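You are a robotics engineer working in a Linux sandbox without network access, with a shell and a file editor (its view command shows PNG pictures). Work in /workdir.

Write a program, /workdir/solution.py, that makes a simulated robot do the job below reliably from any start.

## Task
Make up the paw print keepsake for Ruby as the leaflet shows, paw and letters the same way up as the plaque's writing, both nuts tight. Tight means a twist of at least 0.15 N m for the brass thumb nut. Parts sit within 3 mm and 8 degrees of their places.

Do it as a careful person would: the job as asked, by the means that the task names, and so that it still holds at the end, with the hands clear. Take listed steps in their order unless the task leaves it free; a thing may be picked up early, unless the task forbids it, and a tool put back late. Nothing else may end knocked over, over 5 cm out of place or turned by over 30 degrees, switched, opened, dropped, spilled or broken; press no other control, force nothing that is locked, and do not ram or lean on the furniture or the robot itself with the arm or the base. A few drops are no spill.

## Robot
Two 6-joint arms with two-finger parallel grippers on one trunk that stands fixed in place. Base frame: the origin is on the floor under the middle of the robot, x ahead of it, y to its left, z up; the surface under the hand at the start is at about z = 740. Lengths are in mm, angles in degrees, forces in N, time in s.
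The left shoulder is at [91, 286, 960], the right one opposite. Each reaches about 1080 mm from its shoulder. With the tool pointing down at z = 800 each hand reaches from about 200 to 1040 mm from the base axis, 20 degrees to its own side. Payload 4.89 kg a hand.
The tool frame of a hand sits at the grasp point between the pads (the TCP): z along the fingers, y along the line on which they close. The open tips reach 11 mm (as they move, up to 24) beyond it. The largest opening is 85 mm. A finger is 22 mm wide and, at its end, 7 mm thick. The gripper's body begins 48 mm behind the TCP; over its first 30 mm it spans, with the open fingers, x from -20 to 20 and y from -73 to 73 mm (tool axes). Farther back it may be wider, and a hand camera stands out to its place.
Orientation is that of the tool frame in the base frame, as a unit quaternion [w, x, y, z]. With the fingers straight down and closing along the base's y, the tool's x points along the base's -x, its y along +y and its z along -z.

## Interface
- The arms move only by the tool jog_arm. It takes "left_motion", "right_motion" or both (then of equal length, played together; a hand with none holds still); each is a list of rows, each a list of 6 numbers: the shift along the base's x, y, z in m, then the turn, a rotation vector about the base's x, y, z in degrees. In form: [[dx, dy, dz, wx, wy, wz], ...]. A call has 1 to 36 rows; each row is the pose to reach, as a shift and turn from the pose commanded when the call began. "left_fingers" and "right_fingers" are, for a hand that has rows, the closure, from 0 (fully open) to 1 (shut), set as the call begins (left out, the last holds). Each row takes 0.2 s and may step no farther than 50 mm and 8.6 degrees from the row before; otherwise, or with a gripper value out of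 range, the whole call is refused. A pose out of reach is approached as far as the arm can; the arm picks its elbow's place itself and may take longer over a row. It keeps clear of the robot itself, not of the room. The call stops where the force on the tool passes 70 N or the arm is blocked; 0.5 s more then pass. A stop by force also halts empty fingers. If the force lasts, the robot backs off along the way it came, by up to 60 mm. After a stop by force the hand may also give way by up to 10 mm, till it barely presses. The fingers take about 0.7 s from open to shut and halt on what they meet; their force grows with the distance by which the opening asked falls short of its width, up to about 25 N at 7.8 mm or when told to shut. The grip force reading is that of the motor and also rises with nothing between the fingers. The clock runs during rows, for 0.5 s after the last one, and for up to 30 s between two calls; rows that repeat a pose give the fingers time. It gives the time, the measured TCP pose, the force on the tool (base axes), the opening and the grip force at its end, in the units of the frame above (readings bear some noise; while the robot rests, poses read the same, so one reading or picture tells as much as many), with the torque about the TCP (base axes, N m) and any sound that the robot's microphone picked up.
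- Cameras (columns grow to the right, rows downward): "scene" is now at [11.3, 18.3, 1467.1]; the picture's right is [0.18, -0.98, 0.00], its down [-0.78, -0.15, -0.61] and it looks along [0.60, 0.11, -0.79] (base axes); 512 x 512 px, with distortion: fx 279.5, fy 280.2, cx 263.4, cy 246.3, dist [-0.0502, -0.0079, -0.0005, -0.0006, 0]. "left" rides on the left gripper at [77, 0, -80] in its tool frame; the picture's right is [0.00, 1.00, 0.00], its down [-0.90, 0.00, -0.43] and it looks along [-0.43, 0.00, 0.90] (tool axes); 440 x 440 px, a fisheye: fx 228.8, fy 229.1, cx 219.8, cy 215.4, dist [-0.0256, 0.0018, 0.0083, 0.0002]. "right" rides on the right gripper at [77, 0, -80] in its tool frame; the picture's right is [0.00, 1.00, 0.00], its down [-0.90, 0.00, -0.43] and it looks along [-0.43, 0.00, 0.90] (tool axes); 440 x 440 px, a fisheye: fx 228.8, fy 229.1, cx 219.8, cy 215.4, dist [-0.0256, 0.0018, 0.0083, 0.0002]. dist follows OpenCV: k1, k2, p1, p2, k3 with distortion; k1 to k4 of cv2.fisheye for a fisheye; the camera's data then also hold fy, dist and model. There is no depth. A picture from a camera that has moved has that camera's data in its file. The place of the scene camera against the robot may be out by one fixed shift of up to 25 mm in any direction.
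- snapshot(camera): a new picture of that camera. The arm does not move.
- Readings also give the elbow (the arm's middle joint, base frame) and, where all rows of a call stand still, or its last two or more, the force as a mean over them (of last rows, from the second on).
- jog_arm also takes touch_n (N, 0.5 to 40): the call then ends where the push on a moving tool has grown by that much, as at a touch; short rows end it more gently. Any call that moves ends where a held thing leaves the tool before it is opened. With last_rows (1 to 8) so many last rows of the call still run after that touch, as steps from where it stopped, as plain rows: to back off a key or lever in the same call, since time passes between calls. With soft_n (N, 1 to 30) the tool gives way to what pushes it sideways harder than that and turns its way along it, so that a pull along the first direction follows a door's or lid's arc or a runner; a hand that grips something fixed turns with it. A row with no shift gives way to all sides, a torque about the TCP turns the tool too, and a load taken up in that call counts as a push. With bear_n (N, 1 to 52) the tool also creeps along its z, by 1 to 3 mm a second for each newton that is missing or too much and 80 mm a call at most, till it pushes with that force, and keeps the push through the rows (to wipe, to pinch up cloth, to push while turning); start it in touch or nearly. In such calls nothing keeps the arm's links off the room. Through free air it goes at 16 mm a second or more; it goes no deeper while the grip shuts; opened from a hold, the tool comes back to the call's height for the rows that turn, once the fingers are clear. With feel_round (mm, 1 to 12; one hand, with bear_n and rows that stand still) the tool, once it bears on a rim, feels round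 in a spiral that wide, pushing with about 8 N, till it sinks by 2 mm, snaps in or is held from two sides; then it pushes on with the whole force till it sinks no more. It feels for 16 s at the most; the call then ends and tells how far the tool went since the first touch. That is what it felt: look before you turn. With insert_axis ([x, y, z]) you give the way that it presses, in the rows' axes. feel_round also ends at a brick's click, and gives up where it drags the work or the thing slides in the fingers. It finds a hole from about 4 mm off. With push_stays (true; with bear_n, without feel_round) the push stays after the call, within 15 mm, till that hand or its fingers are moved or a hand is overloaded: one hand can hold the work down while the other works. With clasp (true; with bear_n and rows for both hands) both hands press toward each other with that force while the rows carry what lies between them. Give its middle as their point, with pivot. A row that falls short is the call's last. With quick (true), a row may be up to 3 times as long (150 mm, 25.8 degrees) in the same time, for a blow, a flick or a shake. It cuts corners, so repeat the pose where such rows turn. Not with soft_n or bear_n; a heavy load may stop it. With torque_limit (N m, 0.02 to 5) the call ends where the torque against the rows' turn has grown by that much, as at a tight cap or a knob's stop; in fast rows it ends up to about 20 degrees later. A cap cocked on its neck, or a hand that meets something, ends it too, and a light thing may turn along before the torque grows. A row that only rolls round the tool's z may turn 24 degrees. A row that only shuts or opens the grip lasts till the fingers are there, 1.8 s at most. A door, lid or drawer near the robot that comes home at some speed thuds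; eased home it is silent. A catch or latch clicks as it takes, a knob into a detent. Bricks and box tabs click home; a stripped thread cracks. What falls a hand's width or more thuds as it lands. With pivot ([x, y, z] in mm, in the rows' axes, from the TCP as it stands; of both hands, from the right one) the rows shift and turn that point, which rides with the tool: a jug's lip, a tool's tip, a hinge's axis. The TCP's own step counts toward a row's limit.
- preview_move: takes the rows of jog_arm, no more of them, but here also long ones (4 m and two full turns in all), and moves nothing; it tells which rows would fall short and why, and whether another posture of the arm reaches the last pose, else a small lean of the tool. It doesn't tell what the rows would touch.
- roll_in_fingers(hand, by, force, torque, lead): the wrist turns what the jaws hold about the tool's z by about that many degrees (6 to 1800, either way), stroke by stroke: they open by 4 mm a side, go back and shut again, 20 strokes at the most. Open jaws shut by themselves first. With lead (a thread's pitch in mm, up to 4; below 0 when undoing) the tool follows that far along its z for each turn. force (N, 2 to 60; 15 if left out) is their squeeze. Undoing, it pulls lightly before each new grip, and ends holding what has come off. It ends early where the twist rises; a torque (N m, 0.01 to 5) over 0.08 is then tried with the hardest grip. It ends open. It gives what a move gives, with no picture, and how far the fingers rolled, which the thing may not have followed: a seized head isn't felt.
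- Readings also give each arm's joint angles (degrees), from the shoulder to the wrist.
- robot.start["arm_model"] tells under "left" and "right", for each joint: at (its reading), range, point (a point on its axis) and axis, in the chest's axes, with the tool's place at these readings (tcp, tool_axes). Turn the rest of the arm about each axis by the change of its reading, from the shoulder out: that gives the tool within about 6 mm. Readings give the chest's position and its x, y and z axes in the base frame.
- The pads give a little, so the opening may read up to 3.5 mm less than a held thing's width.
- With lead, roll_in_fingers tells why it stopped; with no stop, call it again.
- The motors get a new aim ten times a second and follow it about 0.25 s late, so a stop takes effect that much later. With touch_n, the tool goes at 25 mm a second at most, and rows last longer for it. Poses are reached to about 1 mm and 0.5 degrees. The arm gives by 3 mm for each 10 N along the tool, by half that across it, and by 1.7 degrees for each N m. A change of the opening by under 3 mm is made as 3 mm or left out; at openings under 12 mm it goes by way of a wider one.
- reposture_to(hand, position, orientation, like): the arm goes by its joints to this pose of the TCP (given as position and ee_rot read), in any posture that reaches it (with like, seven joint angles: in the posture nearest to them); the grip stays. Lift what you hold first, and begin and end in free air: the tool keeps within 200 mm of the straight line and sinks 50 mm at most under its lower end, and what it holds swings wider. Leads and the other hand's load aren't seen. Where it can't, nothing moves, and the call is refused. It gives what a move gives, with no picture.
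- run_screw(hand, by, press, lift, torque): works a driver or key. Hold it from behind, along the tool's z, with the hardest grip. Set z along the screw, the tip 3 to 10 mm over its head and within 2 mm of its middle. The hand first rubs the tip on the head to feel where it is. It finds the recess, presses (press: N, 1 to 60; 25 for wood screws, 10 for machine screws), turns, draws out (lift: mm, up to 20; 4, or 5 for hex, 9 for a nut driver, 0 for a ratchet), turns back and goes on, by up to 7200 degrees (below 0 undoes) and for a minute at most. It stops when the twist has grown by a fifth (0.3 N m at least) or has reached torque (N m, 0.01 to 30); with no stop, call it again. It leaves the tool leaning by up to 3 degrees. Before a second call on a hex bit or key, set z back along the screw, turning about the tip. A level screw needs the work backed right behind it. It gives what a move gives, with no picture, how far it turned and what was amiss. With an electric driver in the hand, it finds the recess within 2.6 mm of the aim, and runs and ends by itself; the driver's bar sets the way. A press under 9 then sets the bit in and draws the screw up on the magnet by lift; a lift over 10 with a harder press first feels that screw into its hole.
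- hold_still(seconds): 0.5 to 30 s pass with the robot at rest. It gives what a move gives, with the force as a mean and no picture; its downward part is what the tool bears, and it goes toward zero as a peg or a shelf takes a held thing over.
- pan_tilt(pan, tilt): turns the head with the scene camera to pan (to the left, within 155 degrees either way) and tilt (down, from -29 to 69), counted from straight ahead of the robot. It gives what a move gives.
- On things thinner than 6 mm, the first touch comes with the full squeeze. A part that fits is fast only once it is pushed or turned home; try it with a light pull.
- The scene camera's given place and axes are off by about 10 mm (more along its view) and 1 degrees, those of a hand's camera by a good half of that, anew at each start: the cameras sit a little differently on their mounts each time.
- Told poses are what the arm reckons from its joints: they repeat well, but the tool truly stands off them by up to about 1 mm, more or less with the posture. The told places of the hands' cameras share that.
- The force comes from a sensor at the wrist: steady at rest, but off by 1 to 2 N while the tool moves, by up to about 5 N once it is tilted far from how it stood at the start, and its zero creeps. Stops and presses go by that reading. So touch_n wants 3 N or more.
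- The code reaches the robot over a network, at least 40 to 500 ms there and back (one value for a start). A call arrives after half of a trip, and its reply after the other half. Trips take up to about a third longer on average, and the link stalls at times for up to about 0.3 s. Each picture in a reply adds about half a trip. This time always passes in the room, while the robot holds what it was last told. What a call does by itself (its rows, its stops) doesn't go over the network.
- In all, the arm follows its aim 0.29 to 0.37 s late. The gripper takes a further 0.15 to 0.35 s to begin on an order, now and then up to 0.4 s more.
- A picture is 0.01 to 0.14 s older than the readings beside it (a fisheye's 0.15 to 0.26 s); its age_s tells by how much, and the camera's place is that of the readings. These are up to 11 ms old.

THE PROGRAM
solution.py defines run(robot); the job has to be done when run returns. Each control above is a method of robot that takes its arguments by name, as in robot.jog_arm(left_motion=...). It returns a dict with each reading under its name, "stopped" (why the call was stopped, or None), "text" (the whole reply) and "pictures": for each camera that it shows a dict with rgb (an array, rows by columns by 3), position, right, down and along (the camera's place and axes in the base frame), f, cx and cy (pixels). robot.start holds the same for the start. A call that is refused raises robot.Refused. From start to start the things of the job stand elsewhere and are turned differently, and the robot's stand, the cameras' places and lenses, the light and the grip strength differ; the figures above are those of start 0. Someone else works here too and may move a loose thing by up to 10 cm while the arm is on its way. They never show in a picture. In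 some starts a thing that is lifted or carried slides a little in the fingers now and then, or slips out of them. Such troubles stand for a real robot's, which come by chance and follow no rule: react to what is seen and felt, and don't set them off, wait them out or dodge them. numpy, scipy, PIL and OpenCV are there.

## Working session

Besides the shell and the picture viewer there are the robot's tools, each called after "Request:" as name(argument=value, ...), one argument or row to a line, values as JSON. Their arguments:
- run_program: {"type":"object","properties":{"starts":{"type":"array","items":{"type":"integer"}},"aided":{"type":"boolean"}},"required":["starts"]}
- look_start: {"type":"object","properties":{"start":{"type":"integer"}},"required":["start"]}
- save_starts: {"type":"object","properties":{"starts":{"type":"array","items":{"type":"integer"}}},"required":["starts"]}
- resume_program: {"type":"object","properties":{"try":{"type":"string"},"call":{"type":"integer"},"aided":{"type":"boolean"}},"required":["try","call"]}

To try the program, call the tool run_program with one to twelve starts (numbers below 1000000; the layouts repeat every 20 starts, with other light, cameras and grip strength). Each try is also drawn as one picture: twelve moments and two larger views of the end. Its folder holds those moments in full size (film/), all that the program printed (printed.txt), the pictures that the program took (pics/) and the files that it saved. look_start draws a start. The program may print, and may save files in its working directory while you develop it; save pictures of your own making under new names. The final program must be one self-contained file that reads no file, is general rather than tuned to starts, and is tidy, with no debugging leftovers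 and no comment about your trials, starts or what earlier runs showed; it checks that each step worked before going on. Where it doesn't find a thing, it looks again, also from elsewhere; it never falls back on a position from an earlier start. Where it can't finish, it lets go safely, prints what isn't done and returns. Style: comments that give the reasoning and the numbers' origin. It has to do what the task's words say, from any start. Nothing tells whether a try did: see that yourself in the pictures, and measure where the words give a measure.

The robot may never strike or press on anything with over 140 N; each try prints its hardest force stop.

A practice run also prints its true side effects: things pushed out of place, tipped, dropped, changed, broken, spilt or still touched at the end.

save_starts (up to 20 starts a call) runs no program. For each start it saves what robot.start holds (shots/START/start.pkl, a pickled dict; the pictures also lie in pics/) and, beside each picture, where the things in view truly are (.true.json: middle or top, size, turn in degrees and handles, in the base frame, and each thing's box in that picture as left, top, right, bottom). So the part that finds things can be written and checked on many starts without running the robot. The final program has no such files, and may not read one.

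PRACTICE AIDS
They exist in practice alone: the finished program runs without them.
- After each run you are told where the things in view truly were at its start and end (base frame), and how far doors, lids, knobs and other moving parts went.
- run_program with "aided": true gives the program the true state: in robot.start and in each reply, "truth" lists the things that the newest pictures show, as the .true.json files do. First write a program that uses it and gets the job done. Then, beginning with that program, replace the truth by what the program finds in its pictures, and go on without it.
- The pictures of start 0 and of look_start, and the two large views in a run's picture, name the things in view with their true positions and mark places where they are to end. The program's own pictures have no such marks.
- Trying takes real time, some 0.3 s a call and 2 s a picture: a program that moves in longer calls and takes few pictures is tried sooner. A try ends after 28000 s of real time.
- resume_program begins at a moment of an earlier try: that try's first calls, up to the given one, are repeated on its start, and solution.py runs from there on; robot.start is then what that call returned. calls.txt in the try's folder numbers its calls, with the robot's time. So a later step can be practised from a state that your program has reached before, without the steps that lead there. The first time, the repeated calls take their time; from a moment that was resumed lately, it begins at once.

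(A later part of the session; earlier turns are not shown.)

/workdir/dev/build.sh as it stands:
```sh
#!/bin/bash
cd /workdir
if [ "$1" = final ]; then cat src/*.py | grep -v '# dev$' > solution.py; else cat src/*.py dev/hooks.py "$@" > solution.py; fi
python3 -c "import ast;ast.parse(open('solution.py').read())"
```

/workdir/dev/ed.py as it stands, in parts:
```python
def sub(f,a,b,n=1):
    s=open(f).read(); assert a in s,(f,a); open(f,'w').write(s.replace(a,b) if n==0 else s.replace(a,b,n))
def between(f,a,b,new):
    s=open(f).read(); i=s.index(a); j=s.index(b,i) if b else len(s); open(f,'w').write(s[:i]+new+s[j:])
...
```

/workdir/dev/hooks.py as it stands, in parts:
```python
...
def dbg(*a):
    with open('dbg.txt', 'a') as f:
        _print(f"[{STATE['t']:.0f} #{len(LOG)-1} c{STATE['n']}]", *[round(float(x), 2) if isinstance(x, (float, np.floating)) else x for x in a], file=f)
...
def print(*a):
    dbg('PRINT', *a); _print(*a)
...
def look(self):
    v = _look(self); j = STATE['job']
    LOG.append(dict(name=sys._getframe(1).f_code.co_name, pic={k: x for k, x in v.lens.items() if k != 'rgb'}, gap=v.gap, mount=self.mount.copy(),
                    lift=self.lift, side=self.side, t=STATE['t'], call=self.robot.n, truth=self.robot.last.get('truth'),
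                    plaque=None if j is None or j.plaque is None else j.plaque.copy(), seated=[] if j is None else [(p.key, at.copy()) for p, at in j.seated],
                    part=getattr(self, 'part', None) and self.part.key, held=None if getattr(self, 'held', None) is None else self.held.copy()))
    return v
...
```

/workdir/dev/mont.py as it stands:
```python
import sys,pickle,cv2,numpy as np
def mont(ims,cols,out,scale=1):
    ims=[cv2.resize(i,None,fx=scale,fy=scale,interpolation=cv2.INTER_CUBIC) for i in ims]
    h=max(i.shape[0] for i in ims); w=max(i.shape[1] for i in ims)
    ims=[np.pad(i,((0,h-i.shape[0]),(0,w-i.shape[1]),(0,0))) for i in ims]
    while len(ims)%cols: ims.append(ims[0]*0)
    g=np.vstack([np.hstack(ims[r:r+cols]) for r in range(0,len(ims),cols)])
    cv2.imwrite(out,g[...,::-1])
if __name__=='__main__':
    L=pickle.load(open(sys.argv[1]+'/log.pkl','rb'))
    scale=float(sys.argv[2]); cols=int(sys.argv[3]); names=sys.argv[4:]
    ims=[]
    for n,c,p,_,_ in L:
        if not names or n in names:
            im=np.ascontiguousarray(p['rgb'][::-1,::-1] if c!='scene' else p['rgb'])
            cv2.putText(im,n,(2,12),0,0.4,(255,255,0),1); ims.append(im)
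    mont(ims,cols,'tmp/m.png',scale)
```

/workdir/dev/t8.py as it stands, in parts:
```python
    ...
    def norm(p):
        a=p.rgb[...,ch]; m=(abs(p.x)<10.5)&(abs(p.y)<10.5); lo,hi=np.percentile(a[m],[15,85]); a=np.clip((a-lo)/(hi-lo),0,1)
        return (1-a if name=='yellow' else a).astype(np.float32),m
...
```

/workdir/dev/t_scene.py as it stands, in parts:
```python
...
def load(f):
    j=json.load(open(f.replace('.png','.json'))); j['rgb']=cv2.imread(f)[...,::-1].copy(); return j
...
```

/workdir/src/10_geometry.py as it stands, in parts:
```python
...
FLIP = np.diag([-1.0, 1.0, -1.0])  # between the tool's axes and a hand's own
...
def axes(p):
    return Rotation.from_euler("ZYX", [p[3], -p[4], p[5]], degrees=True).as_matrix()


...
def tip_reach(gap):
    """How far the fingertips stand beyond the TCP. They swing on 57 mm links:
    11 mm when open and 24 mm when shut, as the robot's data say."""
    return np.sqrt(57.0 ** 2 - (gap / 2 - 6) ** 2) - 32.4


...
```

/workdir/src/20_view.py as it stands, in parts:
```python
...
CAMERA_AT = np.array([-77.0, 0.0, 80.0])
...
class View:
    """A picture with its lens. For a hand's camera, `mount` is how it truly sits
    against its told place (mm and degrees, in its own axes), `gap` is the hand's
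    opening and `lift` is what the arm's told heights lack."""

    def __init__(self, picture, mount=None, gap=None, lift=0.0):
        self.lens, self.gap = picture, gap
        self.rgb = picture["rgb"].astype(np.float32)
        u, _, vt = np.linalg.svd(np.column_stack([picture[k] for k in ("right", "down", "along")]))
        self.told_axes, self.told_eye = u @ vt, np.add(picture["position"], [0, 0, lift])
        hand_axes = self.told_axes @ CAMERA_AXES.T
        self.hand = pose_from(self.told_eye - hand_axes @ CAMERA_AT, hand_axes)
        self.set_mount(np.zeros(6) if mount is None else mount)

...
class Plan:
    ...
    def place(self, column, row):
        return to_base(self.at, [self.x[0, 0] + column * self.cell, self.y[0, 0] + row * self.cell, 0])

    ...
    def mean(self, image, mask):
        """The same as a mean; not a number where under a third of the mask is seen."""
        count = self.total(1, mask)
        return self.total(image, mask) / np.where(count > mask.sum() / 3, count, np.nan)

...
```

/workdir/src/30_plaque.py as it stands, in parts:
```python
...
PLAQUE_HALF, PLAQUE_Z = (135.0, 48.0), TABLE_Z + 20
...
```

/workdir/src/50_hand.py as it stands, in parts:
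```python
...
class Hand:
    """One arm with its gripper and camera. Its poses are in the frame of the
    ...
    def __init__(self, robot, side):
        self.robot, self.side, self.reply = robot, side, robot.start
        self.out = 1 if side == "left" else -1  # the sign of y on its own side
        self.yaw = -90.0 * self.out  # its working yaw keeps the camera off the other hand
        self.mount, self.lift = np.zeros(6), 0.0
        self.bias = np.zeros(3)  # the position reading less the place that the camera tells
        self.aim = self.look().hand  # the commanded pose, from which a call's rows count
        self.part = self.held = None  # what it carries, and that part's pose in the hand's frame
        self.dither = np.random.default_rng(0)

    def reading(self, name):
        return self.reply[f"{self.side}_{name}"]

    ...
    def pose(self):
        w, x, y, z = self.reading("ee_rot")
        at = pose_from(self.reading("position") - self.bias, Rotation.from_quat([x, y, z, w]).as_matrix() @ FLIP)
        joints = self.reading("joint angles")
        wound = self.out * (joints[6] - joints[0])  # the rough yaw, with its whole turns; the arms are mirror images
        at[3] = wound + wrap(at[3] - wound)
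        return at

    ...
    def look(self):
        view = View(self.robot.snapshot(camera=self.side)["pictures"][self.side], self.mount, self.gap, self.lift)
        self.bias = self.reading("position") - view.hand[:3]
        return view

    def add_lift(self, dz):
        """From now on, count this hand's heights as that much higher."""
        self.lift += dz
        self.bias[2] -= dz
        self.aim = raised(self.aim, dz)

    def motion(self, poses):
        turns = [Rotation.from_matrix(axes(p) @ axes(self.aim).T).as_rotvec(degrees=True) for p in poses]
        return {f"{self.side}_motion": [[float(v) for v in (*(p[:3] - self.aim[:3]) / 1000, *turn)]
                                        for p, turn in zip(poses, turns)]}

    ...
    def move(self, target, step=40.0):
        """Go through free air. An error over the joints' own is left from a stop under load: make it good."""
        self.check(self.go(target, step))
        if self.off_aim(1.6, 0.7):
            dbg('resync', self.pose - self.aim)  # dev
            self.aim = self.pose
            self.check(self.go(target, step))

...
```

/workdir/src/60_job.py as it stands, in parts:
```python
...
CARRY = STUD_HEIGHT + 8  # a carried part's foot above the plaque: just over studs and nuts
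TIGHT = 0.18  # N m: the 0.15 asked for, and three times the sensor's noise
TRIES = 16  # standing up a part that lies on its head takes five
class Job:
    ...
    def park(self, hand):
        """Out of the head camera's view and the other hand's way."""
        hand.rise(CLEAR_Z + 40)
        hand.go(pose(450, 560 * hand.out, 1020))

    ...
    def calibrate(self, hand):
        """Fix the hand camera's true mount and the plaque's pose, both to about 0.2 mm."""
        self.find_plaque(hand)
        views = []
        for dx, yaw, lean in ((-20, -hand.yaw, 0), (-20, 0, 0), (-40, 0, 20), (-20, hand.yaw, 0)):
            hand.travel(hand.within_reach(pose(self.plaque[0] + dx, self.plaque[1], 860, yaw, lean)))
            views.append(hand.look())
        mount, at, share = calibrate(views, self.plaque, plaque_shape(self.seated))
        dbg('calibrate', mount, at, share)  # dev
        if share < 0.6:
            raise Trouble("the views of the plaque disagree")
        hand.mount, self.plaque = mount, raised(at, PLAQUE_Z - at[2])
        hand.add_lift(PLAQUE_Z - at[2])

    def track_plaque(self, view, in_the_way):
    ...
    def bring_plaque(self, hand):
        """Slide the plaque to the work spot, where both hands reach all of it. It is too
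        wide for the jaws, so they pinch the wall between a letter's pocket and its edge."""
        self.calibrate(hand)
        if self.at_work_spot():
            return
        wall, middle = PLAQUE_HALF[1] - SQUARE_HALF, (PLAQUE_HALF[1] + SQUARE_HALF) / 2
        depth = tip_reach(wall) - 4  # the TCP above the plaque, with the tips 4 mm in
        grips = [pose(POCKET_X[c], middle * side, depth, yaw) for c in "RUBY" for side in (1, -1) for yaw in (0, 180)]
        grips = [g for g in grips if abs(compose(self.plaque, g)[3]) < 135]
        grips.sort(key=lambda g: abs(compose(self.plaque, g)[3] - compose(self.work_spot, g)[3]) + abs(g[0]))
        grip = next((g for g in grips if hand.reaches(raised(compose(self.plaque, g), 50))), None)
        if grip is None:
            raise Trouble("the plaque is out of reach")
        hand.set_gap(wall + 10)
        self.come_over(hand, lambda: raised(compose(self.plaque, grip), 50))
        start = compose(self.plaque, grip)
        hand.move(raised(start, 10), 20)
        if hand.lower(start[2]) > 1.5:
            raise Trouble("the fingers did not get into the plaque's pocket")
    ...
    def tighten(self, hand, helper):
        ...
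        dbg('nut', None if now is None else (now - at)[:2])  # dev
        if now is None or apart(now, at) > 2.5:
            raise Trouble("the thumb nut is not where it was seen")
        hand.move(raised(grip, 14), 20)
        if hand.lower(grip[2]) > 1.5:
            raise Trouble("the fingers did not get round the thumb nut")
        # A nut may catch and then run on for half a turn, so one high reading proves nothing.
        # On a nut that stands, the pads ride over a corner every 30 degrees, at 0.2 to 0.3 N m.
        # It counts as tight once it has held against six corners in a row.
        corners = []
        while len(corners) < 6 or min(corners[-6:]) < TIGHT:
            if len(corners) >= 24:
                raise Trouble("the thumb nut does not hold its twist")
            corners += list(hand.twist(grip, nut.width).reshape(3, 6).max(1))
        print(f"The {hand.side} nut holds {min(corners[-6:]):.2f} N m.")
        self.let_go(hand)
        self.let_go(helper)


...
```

Request:
resume_program(
  try="039_start349",
  call=28,
  aided=true,
)

```text
start 349: the program ran to its end; ended at 55 s after 5 calls; force stops 0; side effects: keepsake base is still touched; picture: runs/040_start349/film.png
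truly, at the start (base frame, mm): oak plaque middle [826.0, 123.0, 767.0], turned 37.0 degrees; paw cast middle [903.0, 423.0, 752.0], turned -88.0 degrees; red letter block middle [792.0, 319.0, 753.0], turned -80.0 degrees; yellow letter block middle [792.0, 441.0, 753.0], turned -94.0 degrees; green letter block middle [901.0, 325.0, 753.0], turned -98.0 degrees; blue letter block middle [819.0, 380.0, 753.0], turned -83.0 degrees; acrylic pane middle [919.0, -198.0, 758.0], turned -89.0 degrees; spacer sleeve middle [810.0, -105.0, 752.0], turned -89.0 degrees; spacer sleeve middle [812.0, -165.0, 752.0], turned -89.0 degrees; brass thumb nut middle [813.0, -230.0, 751.0], turned -89.0 degrees; brass thumb nut middle [815.0, -292.0, 751.0], turned -89.0 degrees; keepsake parts tray middle [857.0, -199.0, 747.0], turned -89.0 degrees; keepsake parts tray middle [849.0, 381.0, 746.0], turned -88.0 degrees
truly, at the end (base frame, mm): oak plaque middle [830.0, 118.0, 767.0], turned 36.0 degrees; paw cast middle [903.0, 423.0, 752.0], turned -88.0 degrees; red letter block middle [792.0, 319.0, 753.0], turned -80.0 degrees; yellow letter block middle [792.0, 441.0, 753.0], turned -94.0 degrees; green letter block middle [901.0, 325.0, 753.0], turned -98.0 degrees; blue letter block middle [819.0, 380.0, 753.0], turned -83.0 degrees; acrylic pane middle [919.0, -198.0, 758.0], turned -89.0 degrees; spacer sleeve middle [810.0, -105.0, 752.0], turned -89.0 degrees; spacer sleeve middle [812.0, -165.0, 752.0], turned -89.0 degrees; brass thumb nut middle [813.0, -230.0, 751.0], turned -89.0 degrees; brass thumb nut middle [815.0, -292.0, 751.0], turned -89.0 degrees; keepsake parts tray middle [849.0, 381.0, 746.0], turned -88.0 degrees; keepsake leaflet middle [1114.0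, 82.0, 873.0], turned -86.0 degrees; keepsake parts tray middle [857.0, -199.0, 747.0], turned -89.0 degrees
[798.8, 140.4, 782.2] 45.1
pose [799.41 141.71 779.13  36.47  -0.14  -0.07] 45.1
shut [799.21 141.71 780.83  36.47  -0.07  -0.22] 0.0 [1.2, -1.8, 3.5] 29.1 t: 53.4
left_position: [798.6, 140.4, 783.9]
left_ee_rot: [0.0, -0.313, 0.95, -0.002]
left_force: [1.2, -1.8, 3.5]
left_mean force: [0.66, -0.8, 2.61]
left_torque: [0.01, 0.0, 0.04]
left_finger_gap: 0.0
left_gripper_force: 29.1
left_joint angles: [10.9, 52.4, 0.0, 67.1, 119.7, 89.9, 47.4]
left_elbow: [389.1, 348.9, 1219.0]
right_position: [449.8, -560.0, 1019.8]
right_ee_rot: [0.0, 0.0, 1.0, 0.0]
right_force: [0.5, 0.2, 0.0]
right_mean force: [0.52, 0.1, -0.5]
right_torque: [-0.02, 0.08, -0.01]
right_finger_gap: 85.1
right_gripper_force: 0.0
right_joint angles: [-38.6, -11.2, 0.0, 118.3, 107.0
shut [799.43 141.55 780.96  36.47  -0.07  -0.22] 0.0 [1.0, -1.5, 3.7]
[{'name': 'oak plaque', 'centre': [830.0, 118.0, 767.0], 'size': [270.0, 96.0, 53.0], 'yaw': 36.0, 'tilt': 0, 'foot_top_z': [740.0, 793.0]}]
```

```bash
cd /workdir; cat dev/lib.py | head -40; cat > dev/bias.py <<'EOF'
import glob,pickle,numpy as np
exec(open('src/10_geometry.py').read()); exec(open('src/20_view.py').read())
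np.set_printoptions(precision=2,suppress=True)
for f in sorted(glob.glob('shots/*/start.pkl'))[:24]:
    s=pickle.load(open(f,'rb'))
    print(f.split('/')[1],[ (np.array(s[k+'_position'])-View(s['pictures'][k]).hand[:3]) for k in ('left','right')])
EOF
python3 dev/bias.py
```

```text
import glob, pickle, json, os, sys
def dbg(*a): pass
for f in sorted(glob.glob('/workdir/src/*.py')): exec(compile(open(f).read(), f, 'exec'))
from mont import mont
np.set_printoptions(precision=2, suppress=True, linewidth=200)
def u8(a): return np.ascontiguousarray(np.clip(a,0,255).astype(np.uint8))
def log(run):
    d=glob.glob(f'/workdir/runs/{run}' if '_' in run else f'/workdir/runs/{run}*')[0]
    L=pickle.load(open(d+'/log.pkl','rb'))
    if L and 'rgb' not in L[0]['pic']:
        fs=sorted([f for f in glob.glob(d+'/pics/*.png') if f.endswith(('left.png','right.png')) and not os.path.basename(f).startswith('000')],key=lambda f:int(os.path.basename(f).split('_')[0]))
        for e,f in zip(L,fs[-len(L):]): e['file']=f
    return L
def V(e):
    if 'rgb' not in e['pic']: e['pic']['rgb']=cv2.imread(e['file'])[...,::-1].copy()
    return View(e['pic'],e['mount'],e['gap'],e.get('lift',0))
def label(im,t):
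    im=u8(im); cv2.putText(im,str(t),(2,12),0,0.45,(255,255,0),1); return im
def overlay(v,shape,at,scale=2,reach=1.5,box=None):
    im=u8(cv2.resize(v.rgb,None,fx=scale,fy=scale,interpolation=cv2.INTER_CUBIC))
    for e in shape(to_own(at,v.eye)):
        e=e.only(v.sees(to_base(at,e.points)))
        if not len(e.points): continue
        for p in v.project(to_base(at,e.points)): cv2.circle(im,tuple(int(x) for x in (p+.5)*scale),1,(255,0,0),-1)
        t=trace(v,at,e,reach); m=np.abs(misses(v,at,t))<0.8
        for p in t[1][m]: cv2.circle(im,tuple(int(x) for x in (p+.5)*scale),1,(0,255,0),-1)
    if box:
        c=(v.project(at[:3])*scale).astype(int); b=box*scale
        im=np.pad(im,((b,b),(b,b),(0,0)))[c[1]:c[1]+2*b,c[0]:c[0]+2*b]
    return u8(im[::-1,::-1])
def T(e,name): return [t for t in (e['truth'] or []) if name in t['name']]
0 [array([-0.84,  0.38,  0.06]), array([-0.13,  0.04,  0.27])]
1 [array([ 0.84, -0.79,  0.34]), array([ 0.04, -0.04,  0.34])]
10 [array([-0.27,  0.58,  0.33]), array([-0.33,  0.13,  0.17])]
11 [array([0.26, 0.89, 0.26]), array([-0.51,  0.27,  0.29])]
12 [array([0.35, 0.93, 0.15]), array([-0.35, -0.18,  0.35])]
13 [array([-0.04,  0.51, -0.04]), array([-0.32, -0.19,  0.19])]
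14 [array([-0.57, -0.95,  0.03]), array([ 0.04, -0.02,  0.64])]
15 [array([ 0.48, -0.55, -0.02]), array([0.22, 0.12, 0.21])]
16 [array([0.5 , 0.45, 0.1 ]), array([ 0.26, -0.26,  0.25])]
17 [array([0.47, 0.75, 0.07]), array([-0.01, -0.03,  0.1 ])]
18 [array([0.69, 0.07, 0.29]), array([0.  , 0.06, 0.1 ])]
19 [array([-0.06, -0.92, -0.06]), array([0.14, 0.34, 0.04])]
2 [array([0.31, 0.99, 0.11]), array([0.02, 0.14, 0.51])]
3 [array([0.28, 0.44, 0.08]), array([-0.26, -0.12,  0.14])]
4 [array([ 0.7 ,  0.19, -0.1 ]), array([-0.39,  0.09, -0.08])]
5 [array([-0.68,  0.69,  0.21]), array([-0.04,  0.24,  0.25])]
5000 [array([0.07, 0.74, 0.27]), array([-0.26,  0.34,  0.04])]
5001 [array([ 0.35, -0.81,  0.15]), array([0.18, 0.26, 0.28])]
5002 [array([ 0.33, -0.58,  0.13]), array([ 0.03, -0.05,  0.13])]
5003 [array([0.74, 1.03, 0.34]), array([-0.1 ,  0.25,  0.39])]
5004 [array([ 0.11, -1.12,  0.3 ]), array([4.04, 0.3 , 1.84])]
5005 [array([-0.45,  0.62,  0.25]), array([-0.23, -0.08,  0.37])]
5006 [array([-1.02,  0.59,  2.18]), array([-0.42,  0.05,  0.18])]
5007 [array([-0.43, -0.58,  0.07]), array([-0.2 , -0.26,  0.  ])]
```

```bash
cd /workdir; cat > dev/bias.py <<'EOF'
import glob,pickle,numpy as np
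exec(open('src/10_geometry.py').read()); exec(open('src/20_view.py').read())
np.set_printoptions(precision=2,suppress=True,linewidth=200)
A=[]
for f in sorted(glob.glob('shots/*/start.pkl')):
    s=pickle.load(open(f,'rb'))
    for k in ('left','right'):
        v=View(s['pictures'][k]); b=np.array(s[k+'_position'])-v.hand[:3]
        A.append([*b,k=='left'])
        if np.linalg.norm(b)>1.3: print(f.split('/')[1],k,b,'cam axes',b@v.told_axes, 'hand',v.hand[3:], s[k+'_ee_rot'])
A=np.array(A); print(len(A))
for k in (1,0):
    a=A[A[:,3]==k][:,:3]; a=a[np.linalg.norm(a,axis=1)<1.5]; print(a.mean(0),a.std(0))
s=pickle.load(open('shots/5004/start.pkl','rb')); print({k:v for k,v in s['pictures']['right'].items() if k!='rgb'}); print(s['text'][:1500])
EOF
python3 dev/bias.py; ls shots/5004 shots/5004/pics; cat shots/5004/pics/*right.json
```

```text
5003 left [0.74 1.03 0.34] cam axes [1.03 0.82 0.01] hand [-0.12 -0.03  0.02] [0.0, 0.001, 1.0, 0.0]
5004 right [4.04 0.3  1.84] cam axes [0.31 4.43 0.08] hand [-0.11 -0.03 -0.04] [0.0, 0.001, 1.0, 0.0]
5006 left [-1.02  0.59  2.18] cam axes [ 0.59  0.01 -2.41] hand [ 0.09  0.02 -0.01] [0.0, 0.0, 1.0, 0.0]
5017 left [-0.28 -0.56  2.71] cam axes [-0.56  0.91 -2.57] hand [-0.17 -0.08 -0.  ] [0.0, 0.001, 1.0, 0.0]
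5034 left [-0.96  0.86  0.24] cam axes [ 0.86 -0.77 -0.63] hand [-0.18  0.05 -0.09] [0.0, 0.001, 1.0, 0.0]
5040 left [1.23 0.81 0.23] cam axes [0.81 1.21 0.32] hand [-0.1  -0.02 -0.06] [0.001, 0.0, 1.0, 0.0]
160
[0.02 0.14 0.19] [0.59 0.62 0.14]
[-0.08  0.01  0.21] [0.2  0.19 0.16]
{'position': array([ 497.8, -270.7, 1081.1]), 'right': array([ 0.,  1., -0.]), 'down': array([ 0.9 , -0.  ,  0.43]), 'along': array([ 0.43, -0.  , -0.9 ]), 'f': 228.8, 'cx': 219.8, 'cy': 215.4, 'fy': 229.1, 'dist': array([-0.03,  0.  ,  0.01,  0.  ]), 'model': 'fisheye', 'age_s': 0.237}
t: 0.0
left_position: [692.4, 336.5, 1041.8]
left_ee_rot: [0.0, 0.001, 1.0, 0.0]
left_force: [0.0, 0.0, 0.0]
left_torque: [0.0, 0.0, 0.0]
left_finger_gap: 85.1
left_gripper_force: 0.0
left_joint angles: [-4.7, 19.1, 0.0, 82.3, 101.4, 90.0, -4.8]
left_elbow: [199.9, 423.9, 1361.0]
right_position: [578.8, -270.6, 1002.9]
right_ee_rot: [0.0, 0.001, 1.0, 0.0]
right_force: [0.0, 0.0, 0.0]
right_torque: [0.0, 0.0, 0.0]
right_finger_gap: 85.1
right_gripper_force: 0.1
right_joint angles: [1.7, 7.5, 0.0, 102.9, 110.4, 90.0, 1.7]
right_elbow: [115.0, -411.3, 1380.9]
chest position: [0.0, 0.2, 960.0]
chest axes: [[1.0, -0.0004, 0.0], [0.0004, 1.0, 0.0], [0.0, 0.0, 1.0]]
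head pan, tilt: [2.9, 41.6]
shots/5004:
pics
start.pkl

shots/5004/pics:
000_left.json
000_left.png
000_left.true.json
000_right.json
000_right.png
000_right.true.json
000_scene.json
000_scene.png
000_scene.true.json
{"position": [497.8, -270.7, 1081.1], "right": [0.0019, 1.0, -0.0007], "down": [0.9028, -0.0016, 0.4301], "along": [0.4301, -0.0014, -0.9028], "f": 228.8, "cx": 219.8, "cy": 215.4, "fy": 229.1, "dist": [-0.0256, 0.0018, 0.0083, 0.0002], "model": "fisheye", "age_s": 0.237}
```

```bash
cd /workdir; cat > dev/tbias.py <<'EOF'


_look2 = Hand.look
def look2(self):
    v = _look2(self)
    w, x, y, z = self.reading("ee_rot")
    R = Rotation.from_quat([x, y, z, w]).as_matrix() @ FLIP
    d = Rotation.from_matrix(axes(v.hand).T @ R).as_rotvec(degrees=True)
    dbg('BIAS', self.side, v.hand, 'base', self.bias + [0, 0, self.lift], 'own', (self.bias + [0, 0, self.lift]) @ axes(v.hand), 'rot', d)
    return v
Hand.look = look2
def gather(self):
    self.park(self.left); self.park(self.right)
    for hand in (self.left, self.right):
        for p in [(650, 0, 900, 0), (650, 0, 900, 90), (650, 0, 900, -90), (650, 0, 900, 0, 20), (800, 200*hand.out, 900, hand.yaw), (800, 300*hand.out, 850, 0), (550, 100*hand.out, 850, hand.yaw)]:
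            hand.move(pose(*p)); hand.look()
        self.park(hand)
Job.run = gather
EOF
dev/build.sh dev/tbias.py
```

```text
(no output)
```

Request:
run_program(
  starts=[349,5004,5003],
)

```text
start 349: the program ran to its end; ended at 91 s after 40 calls; force stops 0; side effects: none; picture: runs/041_start349/film.png
truly, at the start (base frame, mm): oak plaque middle [826.0, 123.0, 767.0], turned 37.0 degrees; paw cast middle [903.0, 423.0, 752.0], turned -88.0 degrees; red letter block middle [792.0, 319.0, 753.0], turned -80.0 degrees; yellow letter block middle [792.0, 441.0, 753.0], turned -94.0 degrees; green letter block middle [901.0, 325.0, 753.0], turned -98.0 degrees; blue letter block middle [819.0, 380.0, 753.0], turned -83.0 degrees; acrylic pane middle [919.0, -198.0, 758.0], turned -89.0 degrees; spacer sleeve middle [810.0, -105.0, 752.0], turned -89.0 degrees; spacer sleeve middle [812.0, -165.0, 752.0], turned -89.0 degrees; brass thumb nut middle [813.0, -230.0, 751.0], turned -89.0 degrees; brass thumb nut middle [815.0, -292.0, 751.0], turned -89.0 degrees; keepsake parts tray middle [857.0, -199.0, 747.0], turned -89.0 degrees; keepsake parts tray middle [849.0, 381.0, 746.0], turned -88.0 degrees
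truly, at the end (base frame, mm): oak plaque middle [826.0, 123.0, 767.0], turned 37.0 degrees; paw cast middle [903.0, 423.0, 752.0], turned -88.0 degrees; red letter block middle [792.0, 319.0, 753.0], turned -80.0 degrees; yellow letter block middle [792.0, 441.0, 753.0], turned -94.0 degrees; green letter block middle [901.0, 325.0, 753.0], turned -98.0 degrees; blue letter block middle [819.0, 380.0, 753.0], turned -83.0 degrees; acrylic pane middle [919.0, -198.0, 758.0], turned -89.0 degrees; spacer sleeve middle [810.0, -105.0, 752.0], turned -89.0 degrees; spacer sleeve middle [812.0, -165.0, 752.0], turned -89.0 degrees; brass thumb nut middle [813.0, -230.0, 751.0], turned -89.0 degrees; brass thumb nut middle [815.0, -292.0, 751.0], turned -89.0 degrees; teal t-shirt middle [684.0, 696.0, 786.0], its own corners (two of the hem, then the upper outer ends) [[641.0, 597.0, 742.0], [660.0, 630.0, 741.0], [724.0, 599.0, 770.0], [710.0, 600.0, 744.0]], the middle of its top edge [706.0, 755.0, 819.0], 13% lying open
The keepsake is made up and both nuts are tight.

start 5004: the program ran to its end; ended at 94 s after 45 calls; force stops 0; side effects: none; picture: runs/041_start5004/film.png
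truly, at the start (base frame, mm): oak plaque middle [806.0, 120.0, 767.0], turned -13.0 degrees; paw cast middle [905.0, 420.0, 752.0], turned -90.0 degrees; red letter block middle [790.0, 320.0, 753.0], turned -82.0 degrees; yellow letter block middle [795.0, 442.0, 753.0], turned -96.0 degrees; green letter block middle [900.0, 322.0, 753.0], turned -100.0 degrees; blue letter block middle [820.0, 380.0, 753.0], turned -85.0 degrees; acrylic pane middle [920.0, -202.0, 758.0], turned -89.0 degrees; spacer sleeve middle [811.0, -109.0, 752.0], turned -89.0 degrees; spacer sleeve middle [812.0, -169.0, 752.0], turned -89.0 degrees; brass thumb nut middle [814.0, -234.0, 751.0], turned -89.0 degrees; brass thumb nut middle [815.0, -296.0, 751.0], turned -89.0 degrees; keepsake parts tray middle [850.0, 380.0, 746.0], turned -90.0 degrees; keepsake parts tray middle [858.0, -203.0, 747.0], turned -89.0 degrees; teal t-shirt middle [684.0, 696.0, 786.0], its own corners (two of the hem, then the upper outer ends) [[641.0, 597.0, 742.0], [660.0, 630.0, 741.0], [724.0, 599.0, 770.0], [710.0, 600.0, 744.0]], the middle of its top edge [706.0, 755.0, 819.0], 13% lying open
truly, at the end (base frame, mm): oak plaque middle [806.0, 120.0, 767.0], turned -13.0 degrees; paw cast middle [905.0, 420.0, 752.0], turned -90.0 degrees; red letter block middle [790.0, 320.0, 753.0], turned -82.0 degrees; yellow letter block middle [795.0, 442.0, 753.0], turned -96.0 degrees; green letter block middle [900.0, 322.0, 753.0], turned -100.0 degrees; blue letter block middle [820.0, 380.0, 753.0], turned -85.0 degrees; acrylic pane middle [920.0, -202.0, 758.0], turned -89.0 degrees; spacer sleeve middle [811.0, -109.0, 752.0], turned -89.0 degrees; brass thumb nut middle [814.0, -234.0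, 751.0], turned -89.0 degrees; brass thumb nut middle [815.0, -296.0, 751.0], turned -89.0 degrees; teal t-shirt middle [684.0, 696.0, 786.0], its own corners (two of the hem, then the upper outer ends) [[641.0, 597.0, 742.0], [660.0, 630.0, 741.0], [724.0, 599.0, 770.0], [710.0, 600.0, 744.0]], the middle of its top edge [706.0, 755.0, 819.0], 13% lying open
The keepsake is made up and both nuts are tight.

start 5003: the program ran to its end; ended at 101 s after 40 calls; force stops 0; side effects: none; picture: runs/041_start5003/film.png
truly, at the start (base frame, mm): oak plaque middle [876.0, 137.0, 767.0], turned -7.0 degrees; paw cast middle [955.0, 470.0, 752.0], turned -90.0 degrees; red letter block middle [840.0, 370.0, 753.0], turned -82.0 degrees; yellow letter block middle [845.0, 492.0, 753.0], turned -96.0 degrees; green letter block middle [950.0, 372.0, 753.0], turned -100.0 degrees; blue letter block middle [870.0, 430.0, 753.0], turned -85.0 degrees; acrylic pane middle [960.0, -140.0, 758.0], turned -87.0 degrees; spacer sleeve middle [849.0, -50.0, 752.0], turned -87.0 degrees; spacer sleeve middle [852.0, -110.0, 752.0], turned -87.0 degrees; brass thumb nut middle [855.0, -175.0, 751.0], turned -87.0 degrees; brass thumb nut middle [858.0, -237.0, 751.0], turned -87.0 degrees; keepsake parts tray middle [900.0, 430.0, 746.0], turned -90.0 degrees
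truly, at the end (base frame, mm): oak plaque middle [876.0, 137.0, 767.0], turned -7.0 degrees; paw cast middle [955.0, 470.0, 752.0], turned -90.0 degrees; red letter block middle [840.0, 370.0, 753.0], turned -82.0 degrees; yellow letter block middle [845.0, 492.0, 753.0], turned -96.0 degrees; green letter block middle [950.0, 372.0, 753.0], turned -100.0 degrees; blue letter block middle [870.0, 430.0, 753.0], turned -85.0 degrees; acrylic pane middle [960.0, -140.0, 758.0], turned -87.0 degrees; spacer sleeve middle [849.0, -50.0, 752.0], turned -87.0 degrees; spacer sleeve middle [852.0, -110.0, 752.0], turned -87.0 degrees; brass thumb nut middle [855.0, -175.0, 751.0], turned -87.0 degrees; brass thumb nut middle [858.0, -237.0, 751.0], turned -87.0 degrees; teal t-shirt middle [734.0, 746.0, 786.0], its own corners (two of the hem, then the upper outer ends) [[691.0, 647.0, 742.0], [710.0, 680.0, 741.0], [774.0, 649.0, 770.0], [760.0, 650.0, 744.0]], the middle of its top edge [756.0, 805.0, 819.0], 13% lying open
The keepsake is made up and both nuts are tight.
```

```bash
cd /workdir; for s in 349 5004 5003; do echo $s; grep BIAS runs/041_start$s/dbg.txt | cut -d' ' -f5- | tr -s ' '; done
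```

```text
349
left [ 603.18 237.33 1085.29 -0.08 -0.08 -0.04] base [-0.68 -0.53 3.21] own [-0.69 -0.53 3.21] rot [ 0.04 -0.08 0.08]
right [ 687.35 -337.36 1057.55 -0.07 -0.11 -0.05] base [-0.35 -0.34 0.25] own [-0.35 -0.34 0.24] rot [-0.07 -0.11 0.07]
left [649.93 -0.19 900.53 -0.1 -0.05 -0.04] base [-0.83 -0.41 2.97] own [-0.83 -0.41 2.97] rot [ 0.04 -0.05 0.1 ]
left [648.82 1.47 900.47 89.72 -0.02 0.11] base [ 0.28 -1.87 3.03] own [-1.87 -0.28 3.03] rot [ 0.05 -0.02 0.12]
left [648.68 -1.11 900.41 -89.81 0. -0.13] base [0.32 0.81 2.99] own [-0.8 0.32 3. ] rot [ 0.05 -0.08 -0.03]
left [651.24 0.07 901.31 0.05 20.03 -0.01] base [-1.84 -0.47 2.49] own [-0.88 -0.47 2.97] rot [ 0.01 -0.01 0.07]
left [798.54 199.05 900.14 -89.94 0.18 -0.17] base [0.56 0.75 2.76] own [-0.74 0.55 2.76] rot [ 0.08 -0.06 0.11]
left [799.91 300.18 850.11 0.06 0.01 -0.15] base [-0.71 -0.28 2.79] own [-0.71 -0.28 2.79] rot [ 0.04 -0.11 0.05]
left [548.96 98.89 850.81 -90.11 -0.07 0.08] base [0.34 0.91 2.69] own [-0.91 0.34 2.69] rot [ 0.16 0.02 -0.05]
right [649.53 -0.24 900.33 -0.11 -0.05 -0.07] base [ 0.17 0.24 -0.03] own [ 0.17 0.24 -0.03] rot [-0.04 -0.05 0.11]
right [649.47 0.16 900.46 89.8 -0.03 0.14] base [ 0.23 -0.16 0.14] own [-0.15 -0.23 0.14] rot [ 0.02 -0.03 0.12]
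right [649.4 -0.53 900.22 -90.08 0.16 -0.13] base [0.4 0.43 0.08] own [-0.43 0.4 0.08] rot [ 0.05 -0.08 0.08]
right [649.96 -0.13 900.35 -0.06 20.16 0.05] base [-0.06 0.23 -0.05] own [-0.07 0.23 -0.02] rot [-0.03 -0. 0.05]
right [ 799.65 -199.86 899.73 89.8 0.32 0.08] base [ 0.05 -0.14 0.17] own [-0.14 -0.05 0.17] rot [-0.08 -0.01 0.11]
right [ 800.26 -300.28 850.06 0.08 0.05 0.15] base [0.24 0.08 0.34] own [0.24 0.08 0.34] rot [ 0.08 -0.07 0.03]
right [ 550.01 -100.07 850.22 89.97 0.16 0.02] base [ 0.39 0.27 -0.02] own [ 0.27 -0.39 -0.02] rot [-0.02 0. 0.03]
5004
left [ 692.09 337.64 1041.5 -0.14 -0.08 -0.12] base [ 0.31 -1.14 0.3 ] own [ 0.31 -1.14 0.3 ] rot [ 0.12 -0.08 0.03]
right [ 574.99 -270.46 1001.19 -0.09 -0.01 -0.03] base [ 3.81 -0.14 1.71] own [ 3.81 -0.14 1.71] rot [ 0.03 -0.01 -0.03]
left [650.08 0.04 899.49 -0.18 -0.08 -0.08] base [-0.08 -0.54 0.41] own [-0.08 -0.54 0.41] rot [ 0.08 -0.08 0.07]
left [649.93 0.42 899.72 89.81 -0.06 0.16] base [ 0.07 -0.72 0.28] own [-0.72 -0.07 0.28] rot [-0.08 0.02 0.03]
left [649.73 0.66 899.93 -90.07 0.1 -0.19] base [ 0.17 -0.76 0.17] own [0.76 0.17 0.17] rot [-0.05 0.02 0.07]
left [649.85 -0.16 899.92 0.18 19.92 0.01] base [ 0.15 -0.94 -0.12] own [ 0.1 -0.94 -0.16] rot [ 0.08 -0.12 0.03]
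left [799.82 200.27 900.12 -89.9 0.23 -0.01] base [ 0.28 -1.07 0.08] own [1.07 0.28 0.08] rot [0.01 0.07 0.06]
left [800.24 299.7 850.04 -0.06 -0.04 -0.02] base [ 0.36 -0.6 0.26] own [ 0.36 -0.6 0.26] rot [ 0.02 -0.04 0.06]
left [550.11 100.8 849.9 -90.07 0.15 0.07] base [ 0.29 -1. 0.2 ] own [1. 0.3 0.2] rot [0.01 0.06 0.07]
right [649.33 -0.2 899.63 -0.11 -0.05 -0.03] base [3.97 0.2 1.97] own [3.97 0.2 1.97] rot [ 0.03 -0.05 -0. ]
right [653.84 -3.49 900.11 90.04 0.01 0.15] base [0.26 3.49 1.89] own [ 3.49 -0.25 1.89] rot [-0.07 -0.07 0.13]
right [650.03 7.1 900.3 -90.35 0.08 -0.06] base [ 0.27 -3.6 2. ] own [3.6 0.29 1.99] rot [0.06 0.08 0.03]
right [646.53 -3.98 899.07 -0.28 20.01 0.3 ] base [2.77 0.18 3.13] own [3.68 0.2 1.99] rot [ 0.12 -0.03 0.09]
right [ 802.62 -203.55 901.35 89.83 0.04 0.22] base [0.18 3.85 1.85] own [ 3.85 -0.16 1.85] rot [ 0.02 -0.04 0.01]
right [ 795.8 -296.79 849.72 -0.36 -0.21 -0.43] base [3.6 0.29 2.08] own [3.59 0.29 2.09] rot [0.09 0.02 0.02]
right [ 553.34 -104.07 850.14 89.92 -0.12 -0.16] base [0.06 3.77 1.96] own [ 3.77 -0.06 1.97] rot [-0.08 -0.04 0.08]
5003
left [ 607.14 397.39 1042.24 -0.08 -0.04 0. ] base [0.86 0.91 0.36] own [0.86 0.91 0.36] rot [-0. -0.04 -0.03]
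right [ 575.11 -242.82 1045.31 -0.05 -0.06 0.04] base [-0.31 0.02 0.29] own [-0.31 0.02 0.29] rot [-0.04 -0.06 0.05]
left [650.33 0.21 899.53 -0.12 -0.05 0.05] base [0.27 0.59 0.17] own [0.27 0.6 0.17] rot [-0.05 -0.05 0.01]
left [650.17 0.12 899.52 89.96 0.02 0.13] base [0.43 0.88 0.28] own [ 0.88 -0.42 0.28] rot [-0.05 -0.06 0.04]
left [649.88 0.43 899.57 -89.98 -0.02 -0.1 ] base [0.72 0.67 0.33] own [-0.67 0.72 0.33] rot [ 0.02 -0.1 0.15]
left [650.41 0.64 900.24 -0.24 19.76 0.04] base [0.49 0.66 0.26] own [0.54 0.66 0.08] rot [ 0. -0.05 -0. ]
left [799.61 200.28 899.83 -89.97 -0.13 -0.1 ] base [0.49 1.02 0.17] own [-1.02 0.49 0.17] rot [ 0.02 -0.04 0.05]
left [800.38 299.72 850.09 0.04 -0.15 0.05] base [0.52 0.78 0.01] own [0.52 0.78 0.01] rot [-0.05 -0.04 0.07]
left [550.43 100.42 850.2 -90. -0.3 0.02] base [0.57 0.68 0.5 ] own [-0.68 0.57 0.5 ] rot [-0.02 -0.14 0. ]
right [650.24 0.07 900.24 -0.07 -0.04 0.05] base [-0.34 -0.07 0.26] own [-0.34 -0.07 0.26] rot [-0.05 -0.04 0.07]
right [650.02 0.06 900.56 90.06 0.05 0.15] base [-0.22 -0.16 0.04] own [-0.16 0.22 0.04] rot [0.02 0.05 0.02]
right [649.93 -0.18 899.77 -89.85 0.06 -0.12] base [-0.03 -0.02 0.53] own [ 0.02 -0.03 0.53] rot [ 0.04 -0.03 0.01]
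right [649.62 -0.17 900.16 -0.04 20. 0. ] base [-0.22 0.07 0.34] own [-0.09 0.07 0.4 ] rot [-0.1 -0.04 0.06]
right [ 799.62 -199.4 900.39 89.87 0.07 -0.04] base [-0.12 0. 0.21] own [0. 0.12 0.21] rot [0.04 0.07 0.05]
right [ 799.58 -300.4 849.97 -0.08 0.06 0.22] base [-0.08 0.2 0.53] own [-0.08 0.2 0.52] rot [ 0.01 -0.06 0.08]
right [550.04 -99.77 850.22 90.07 0.31 -0.17] base [-0.24 0.07 0.38] own [0.07 0.24 0.38] rot [-0.07 0.07 0.01]
```

```bash
cd /workdir; cat > dev/mounts.py <<'EOF'
import glob,re,numpy as np
np.set_printoptions(precision=2,suppress=True,linewidth=200)
M={}
for f in glob.glob('runs/0[23]*/dbg.txt'):
    ms=[np.array(re.search(r'calibrate \[([^\]]*)\]',l).group(1).split(),float) for l in open(f) if '] calibrate [' in l]
    s=f.split('start')[1].split('/')[0]
    if len(ms)>=2 and len(ms[0])==6: M[s+'a']=ms[0]; M[s+'b']=ms[-1]
A=np.array(list(M.values())); print(len(A),A.std(0))
for i in range(3): print(np.sort(np.abs(A[:,i]))[-14:])
EOF
python3 dev/mounts.py
```

```text
108 [3.32 3.67 7.97 0.36 0.34 0.43]
[5.15 5.44 5.62 6.02 6.03 6.09 6.15 6.29 6.39 7.69 8.19 8.52 9.42 9.63]
[5.49 5.74 5.88 6.43 6.48 6.92 7.   7.11 7.21 7.24 7.24 7.94 8.26 9.76]
[12.56 12.61 12.66 12.73 12.99 13.21 13.69 13.73 13.78 15.32 16.86 16.97 17.35 21.21]
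```

```bash
cd /workdir; grep -E "twist|PRINT|screw" runs/039_start353/dbg.txt | cut -c1-170; echo; grep -hE "PRINT The (left|right) nut" runs/03[79]_*/dbg.txt | awk '{print $(NF-2)}' | tr '\n' ' '; for d in runs/039_*; do echo -n "$(grep -c twist $d/dbg.txt) "; done
```

```text
[304 #38 c143] PRINT Try 1 of 16: the left hand was stopped in row 13 (left hand): the held thing left the tool; the commanded pose is now the measured one.
[733 #86 c338] screw 180 0.1 [   0.2     2.05   -0.48 -179.8    -0.11   -0.17] 180.0 40.4 None
[786 #86 c342] screw 720 0.1 [  -0.88    1.1    -1.78 -180.04   -0.49    0.16] 720.0 39.1 None
[840 #86 c346] screw 720 0.1 [   1.02    0.6    -2.38 -180.12    0.32    0.81] 720.0 40.4 None
[890 #86 c350] screw 720 0.1 [   0.62    1.1    -1.58 -124.07    0.03   -0.11] 507.0 40.4 the twist at the wrist rose to the torque asked for
[989 #97 c390] screw 180 0.1 [-1.6  -1.   -0.3   0.33 -0.42  0.39] 180.0 40.8 None
[1043 #97 c393] screw 720 0.1 [-0.67  1.45 -1.48 -0.24  0.07  0.25] 720.0 39.1 None
[1098 #97 c396] screw 720 0.1 [ 1.53 -0.45 -2.18 -0.   -0.    0.16] 720.0 39.6 None
[1150 #97 c399] screw 720 0.1 [ 0.43 -0.75 -0.98 55.87 -0.33 -0.11] 527.0 39.6 the twist at the wrist rose to the torque asked for
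[1243 #101 c444] twist [-2, 17, 18, 12, 9, 5, -1, 15, 17, 10, 10, 5, 0, 7, 22, 15, 10, 8] 0.06
[1278 #101 c465] twist [4, 7, 19, 16, 11, 7, 5, 6, 18, 15, 14, 6, 3, -1, 14, 21, 14, 12] 0.04
[1313 #101 c486] twist [7, 0, 12, 20, 15, 10, 8, 1, 13, 17, 14, 12, 5, 2, 9, 20, 15, 11] 0.04
[1348 #101 c507] twist [9, 3, 8, 19, 15, 15, 10, 6, 8, 22, 16, 17, 12, 3, 1, 21, 17, 11] 0.03
[1385 #101 c528] twist [8, 5, 0, 22, 15, 15, 10, 7, 0, 17, 18, 16, 11, 6, -3, 17, 17, 15] 0.03
[1420 #101 c549] twist [12, 6, 1, 15, 18, 16, 14, 8, -1, 14, 25, 15, 14, 5, 0, 12, 20, 13] 0.03
[1456 #101 c570] twist [12, 7, 4, 7, 22, 18, 13, 8, 3, 7, 20, 17, 15, 9, 3, 9, 19, 14] 0.04
[1456 #101 c570] PRINT The right nut holds 0.18 N m.
[1546 #104 c614] twist [15, 20, 24, 1, 3, 4, 7, 5, 4, 6, 7, 8, 7, 5, 7, 10, 6, 6] 0.01
[1583 #104 c635] twist [9, 15, 12, 5, 0, 26, 10, 16, 11, 6, 1, 25, 15, 8, 12, 5, -2, 15] 0.0
[1620 #104 c656] twist [20, 15, 12, 7, -2, 22, 7, 8, 10, 9, 11, 12, 11, 12, 14, 12, 14, 13] 0.0
[1657 #104 c677] twist [21, 13, 11, 5, 8, 26, 12, 12, 9, 5, 9, 16, 13, 15, 15, 15, 17, 18] -0.01
[1695 #104 c698] twist [18, 8, 7, 2, 12, 8, 16, 15, 16, 17, 15, 15, 10, 1, 17, 21, 20, 14] 0.01
[1732 #104 c719] twist [8, 1, 17, 12, 9, 12, 9, 4, 11, 15, 14, 13, 9, 6, -3, 20, 21, 7] -0.01
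[1768 #104 c740] twist [10, 5, -1, 25, 9, 7, 9, 6, -11, 16, 19, 19, 16, 14, 9, 5, 0, 10] 0.0
[1805 #104 c761] twist [16, 11, 9, 7, -2, 17, 17, 14, 8, 7, 1, 14, 23, 21, 14, 10, 7, 7] -0.01
[1805 #104 c761] PRINT Try 1 of 16: the thumb nut does not hold its twist.
[1898 #107 c805] twist [23, 18, 13, 8, 2, 6, 26, 17, 10, 6, 3, 7, 2, 12, 11, 6, -5, 4] 0.01
[1935 #107 c826] twist [18, 20, 14, 10, 2, 9, 25, 6, 6, 8, 1, 5, 17, 18, 14, 8, 6, -3] 0.0
[1972 #107 c847] twist [21, 21, 15, 12, 5, -2, 9, 3, 10, 9, 3, -3, 23, 19, 15, 10, 6, 0] -0.01
[2007 #107 c868] twist [22, 22, 13, 7, 4, -2, 24, 20, 15, 11, -3, -1, 24, 20, 15, 10, 0, 1] -0.01
[2043 #107 c889] twist [22, 20, 14, 8, 6, -2, 24, 18, 8, 4, 4, -2, 19, 18, 14, 11, 8, -1] 0.0
[2043 #107 c889] PRINT The left nut holds 0.19 N m.
[2052 #107 c893] PRINT The keepsake is made up and both nuts are tight.

0.18 0.22 0.20 0.20 0.21 0.26 0.18 0.23 0.22 0.22 0.21 0.20 0.21 0.21 0.23 0.23 0.21 0.25 0.18 0.22 0.20 0.18 0.19 0.21 0.23 0.22 0.20 0.22 0.20 0.22 0.18 0.19 0.23 0.20 0.20 0.21 0.20 0.20 0.19 0.20 8 7 10 8 0 8 8 23 9 8 8 8 
```

```bash
cd /workdir; cat dev/ed.py; cat > tmp/e.py <<'EOF'
exec(open('dev/ed.py').read())
sub(V,'''    """A picture with its lens. For a hand's camera, `mount` is how it truly sits
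    against its told place (mm and degrees, in its own axes), `gap` is the hand's
    opening and `lift` is what the arm's told heights lack."""

    def __init__(self, picture, mount=None, gap=None, lift=0.0):''','''    """A picture with its lens. For a hand's camera, `told_at` is its told place in the hand's
    frame, `mount` is how it truly sits against that (mm and degrees, in its own axes), `gap`
    is the hand's opening and `lift` is what the arm's told heights lack."""

    def __init__(self, picture, mount=None, gap=None, lift=0.0, told_at=CAMERA_AT):''')
sub(V,"hand_axes @ CAMERA_AT, hand_axes)","hand_axes @ told_at, hand_axes)")
sub(H,"self.mount, self.lift = np.zeros(6), 0.0\n","self.mount, self.lift, self.camera_at = np.zeros(6), 0.0, CAMERA_AT\n")
sub(H,"""from which a call's rows count
""","""from which a call's rows count
        self.shift_frame(self.stray())
""")
sub(H,"self.mount, self.gap, self.lift)","self.mount, self.gap, self.lift, self.camera_at)")
between(H,"    def add_lift(self, dz):","    def motion(",'''    def stray(self):
        """Where the reading put the TCP at the last look, in the hand's frame. Up to 1 mm of
        it is the reading's own error; the rest is a camera told away from its nominal place."""
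        return (self.bias + [0, 0, self.lift]) @ axes(self.aim)

    def shift_frame(self, stray, lift=0.0):
        """From now on, take the TCP to be that stray place, and count heights as `lift` higher."""
        shift = axes(self.aim) @ stray + [0, 0, lift]
        self.camera_at, self.lift = self.camera_at - stray, self.lift + lift
        self.bias, self.aim = self.bias - shift, self.aim + pose(*shift)

''')
sub(J,"""        views = []
        for dx, yaw, lean""","""        views, strays = [], []
        for dx, yaw, lean""")
sub(J,"""            views.append(hand.look())
        mount, at""","""            views.append(hand.look())
            strays.append(hand.stray())
        mount, at""")
sub(J,"""        hand.add_lift(PLAQUE_Z - at[2])
""","""        # The first and the last view are half a turn apart, so the reading's own error cancels.
        hand.shift_frame((strays[0] + strays[-1]) / 2, PLAQUE_Z - at[2])
        dbg('frame', hand.camera_at - CAMERA_AT, hand.lift)  # dev
""")
sub(J,"depth = tip_reach(wall) - 4  # the TCP above the plaque, with the tips 4 mm in","depth = tip_reach(wall) - 5  # the TCP above the plaque, with the tips 5 mm in")
sub(J,"grip = next((g for g in grips if hand.reaches","grip = next((g for g in np.roll(grips, -self.attempt, 0) if hand.reaches")
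sub(J,"TIGHT = 0.18  # N m: the 0.15 asked for, and three times the sensor's noise","TIGHT, MARGIN = 0.15, 0.03  # N m: the twist asked for, and three times the sensor's noise")
sub(J,"""        # It counts as tight once it has held against six corners in a row.
        corners = []
        while len(corners) < 6 or min(corners[-6:]) < TIGHT:""","""        # It counts as tight once it has held against six corners in a row. A weak grip may
        # slip within the margin, so that shrinks with each try, which is two turns of the hand.
        corners = []
        while len(corners) < 6 or min(corners[-6:]) < TIGHT + MARGIN / (1 + self.attempt):""")
EOF
python3 tmp/e.py; sed -i "s/lift=self.lift, side/lift=self.lift, told_at=self.camera_at.copy(), side/" dev/hooks.py; sed -i "s/e.get('lift',0))/e.get('lift',0),e.get('told_at',CAMERA_AT))/" dev/lib.py; dev/build.sh; sed -n 1,65p src/50_hand.py
```

```text
def sub(f,a,b,n=1):
    s=open(f).read(); assert a in s,(f,a); open(f,'w').write(s.replace(a,b) if n==0 else s.replace(a,b,n))
def between(f,a,b,new):
    s=open(f).read(); i=s.index(a); j=s.index(b,i) if b else len(s); open(f,'w').write(s[:i]+new+s[j:])
G,V,Q,P,H,J=['/workdir/src/'+f for f in ('10_geometry.py','20_view.py','30_plaque.py','40_parts.py','50_hand.py','60_job.py')]


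# ---------------------------------------------------------------------------
# A hand
# ---------------------------------------------------------------------------

CLEAR_Z = 830.0  # a TCP this high passes over the studs (793) and the nuts on them


class Hand:
    """One arm with its gripper and camera. Its poses are in the frame of the
    camera's told places, so that what it sees and where it goes share one error."""

    def __init__(self, robot, side):
        self.robot, self.side, self.reply = robot, side, robot.start
        self.out = 1 if side == "left" else -1  # the sign of y on its own side
        self.yaw = -90.0 * self.out  # its working yaw keeps the camera off the other hand
        self.mount, self.lift, self.camera_at = np.zeros(6), 0.0, CAMERA_AT
        self.bias = np.zeros(3)  # the position reading less the place that the camera tells
        self.aim = self.look().hand  # the commanded pose, from which a call's rows count
        self.shift_frame(self.stray())
        self.part = self.held = None  # what it carries, and that part's pose in the hand's frame
        self.dither = np.random.default_rng(0)

    def reading(self, name):
        return self.reply[f"{self.side}_{name}"]

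    @property
    def gap(self):
        return self.reading("finger_gap")

    @property
    def pose(self):
        w, x, y, z = self.reading("ee_rot")
        at = pose_from(self.reading("position") - self.bias, Rotation.from_quat([x, y, z, w]).as_matrix() @ FLIP)
        joints = self.reading("joint angles")
        wound = self.out * (joints[6] - joints[0])  # the rough yaw, with its whole turns; the arms are mirror images
        at[3] = wound + wrap(at[3] - wound)
        return at

    @property
    def holds(self):
        return self.part is not None and -self.part.give < self.gap - self.part.width < 1.5

    def look(self):
        view = View(self.robot.snapshot(camera=self.side)["pictures"][self.side], self.mount, self.gap, self.lift, self.camera_at)
        self.bias = self.reading("position") - view.hand[:3]
        return view

    def stray(self):
        """Where the reading put the TCP at the last look, in the hand's frame. Up to 1 mm of
        it is the reading's own error; the rest is a camera told away from its nominal place."""
        return (self.bias + [0, 0, self.lift]) @ axes(self.aim)

    def shift_frame(self, stray, lift=0.0):
        """From now on, take the TCP to be that stray place, and count heights as `lift` higher."""
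        shift = axes(self.aim) @ stray + [0, 0, lift]
        self.camera_at, self.lift = self.camera_at - stray, self.lift + lift
        self.bias, self.aim = self.bias - shift, self.aim + pose(*shift)

    def motion(self, poses):
        turns = [Rotation.from_matrix(axes(p) @ axes(self.aim).T).as_rotvec(degrees=True) for p in poses]
        return {f"{self.side}_motion": [[float(v) for v in (*(p[:3] - self.aim[:3]) / 1000, *turn)]
                                        for p, turn in zip(poses, turns)]}
```

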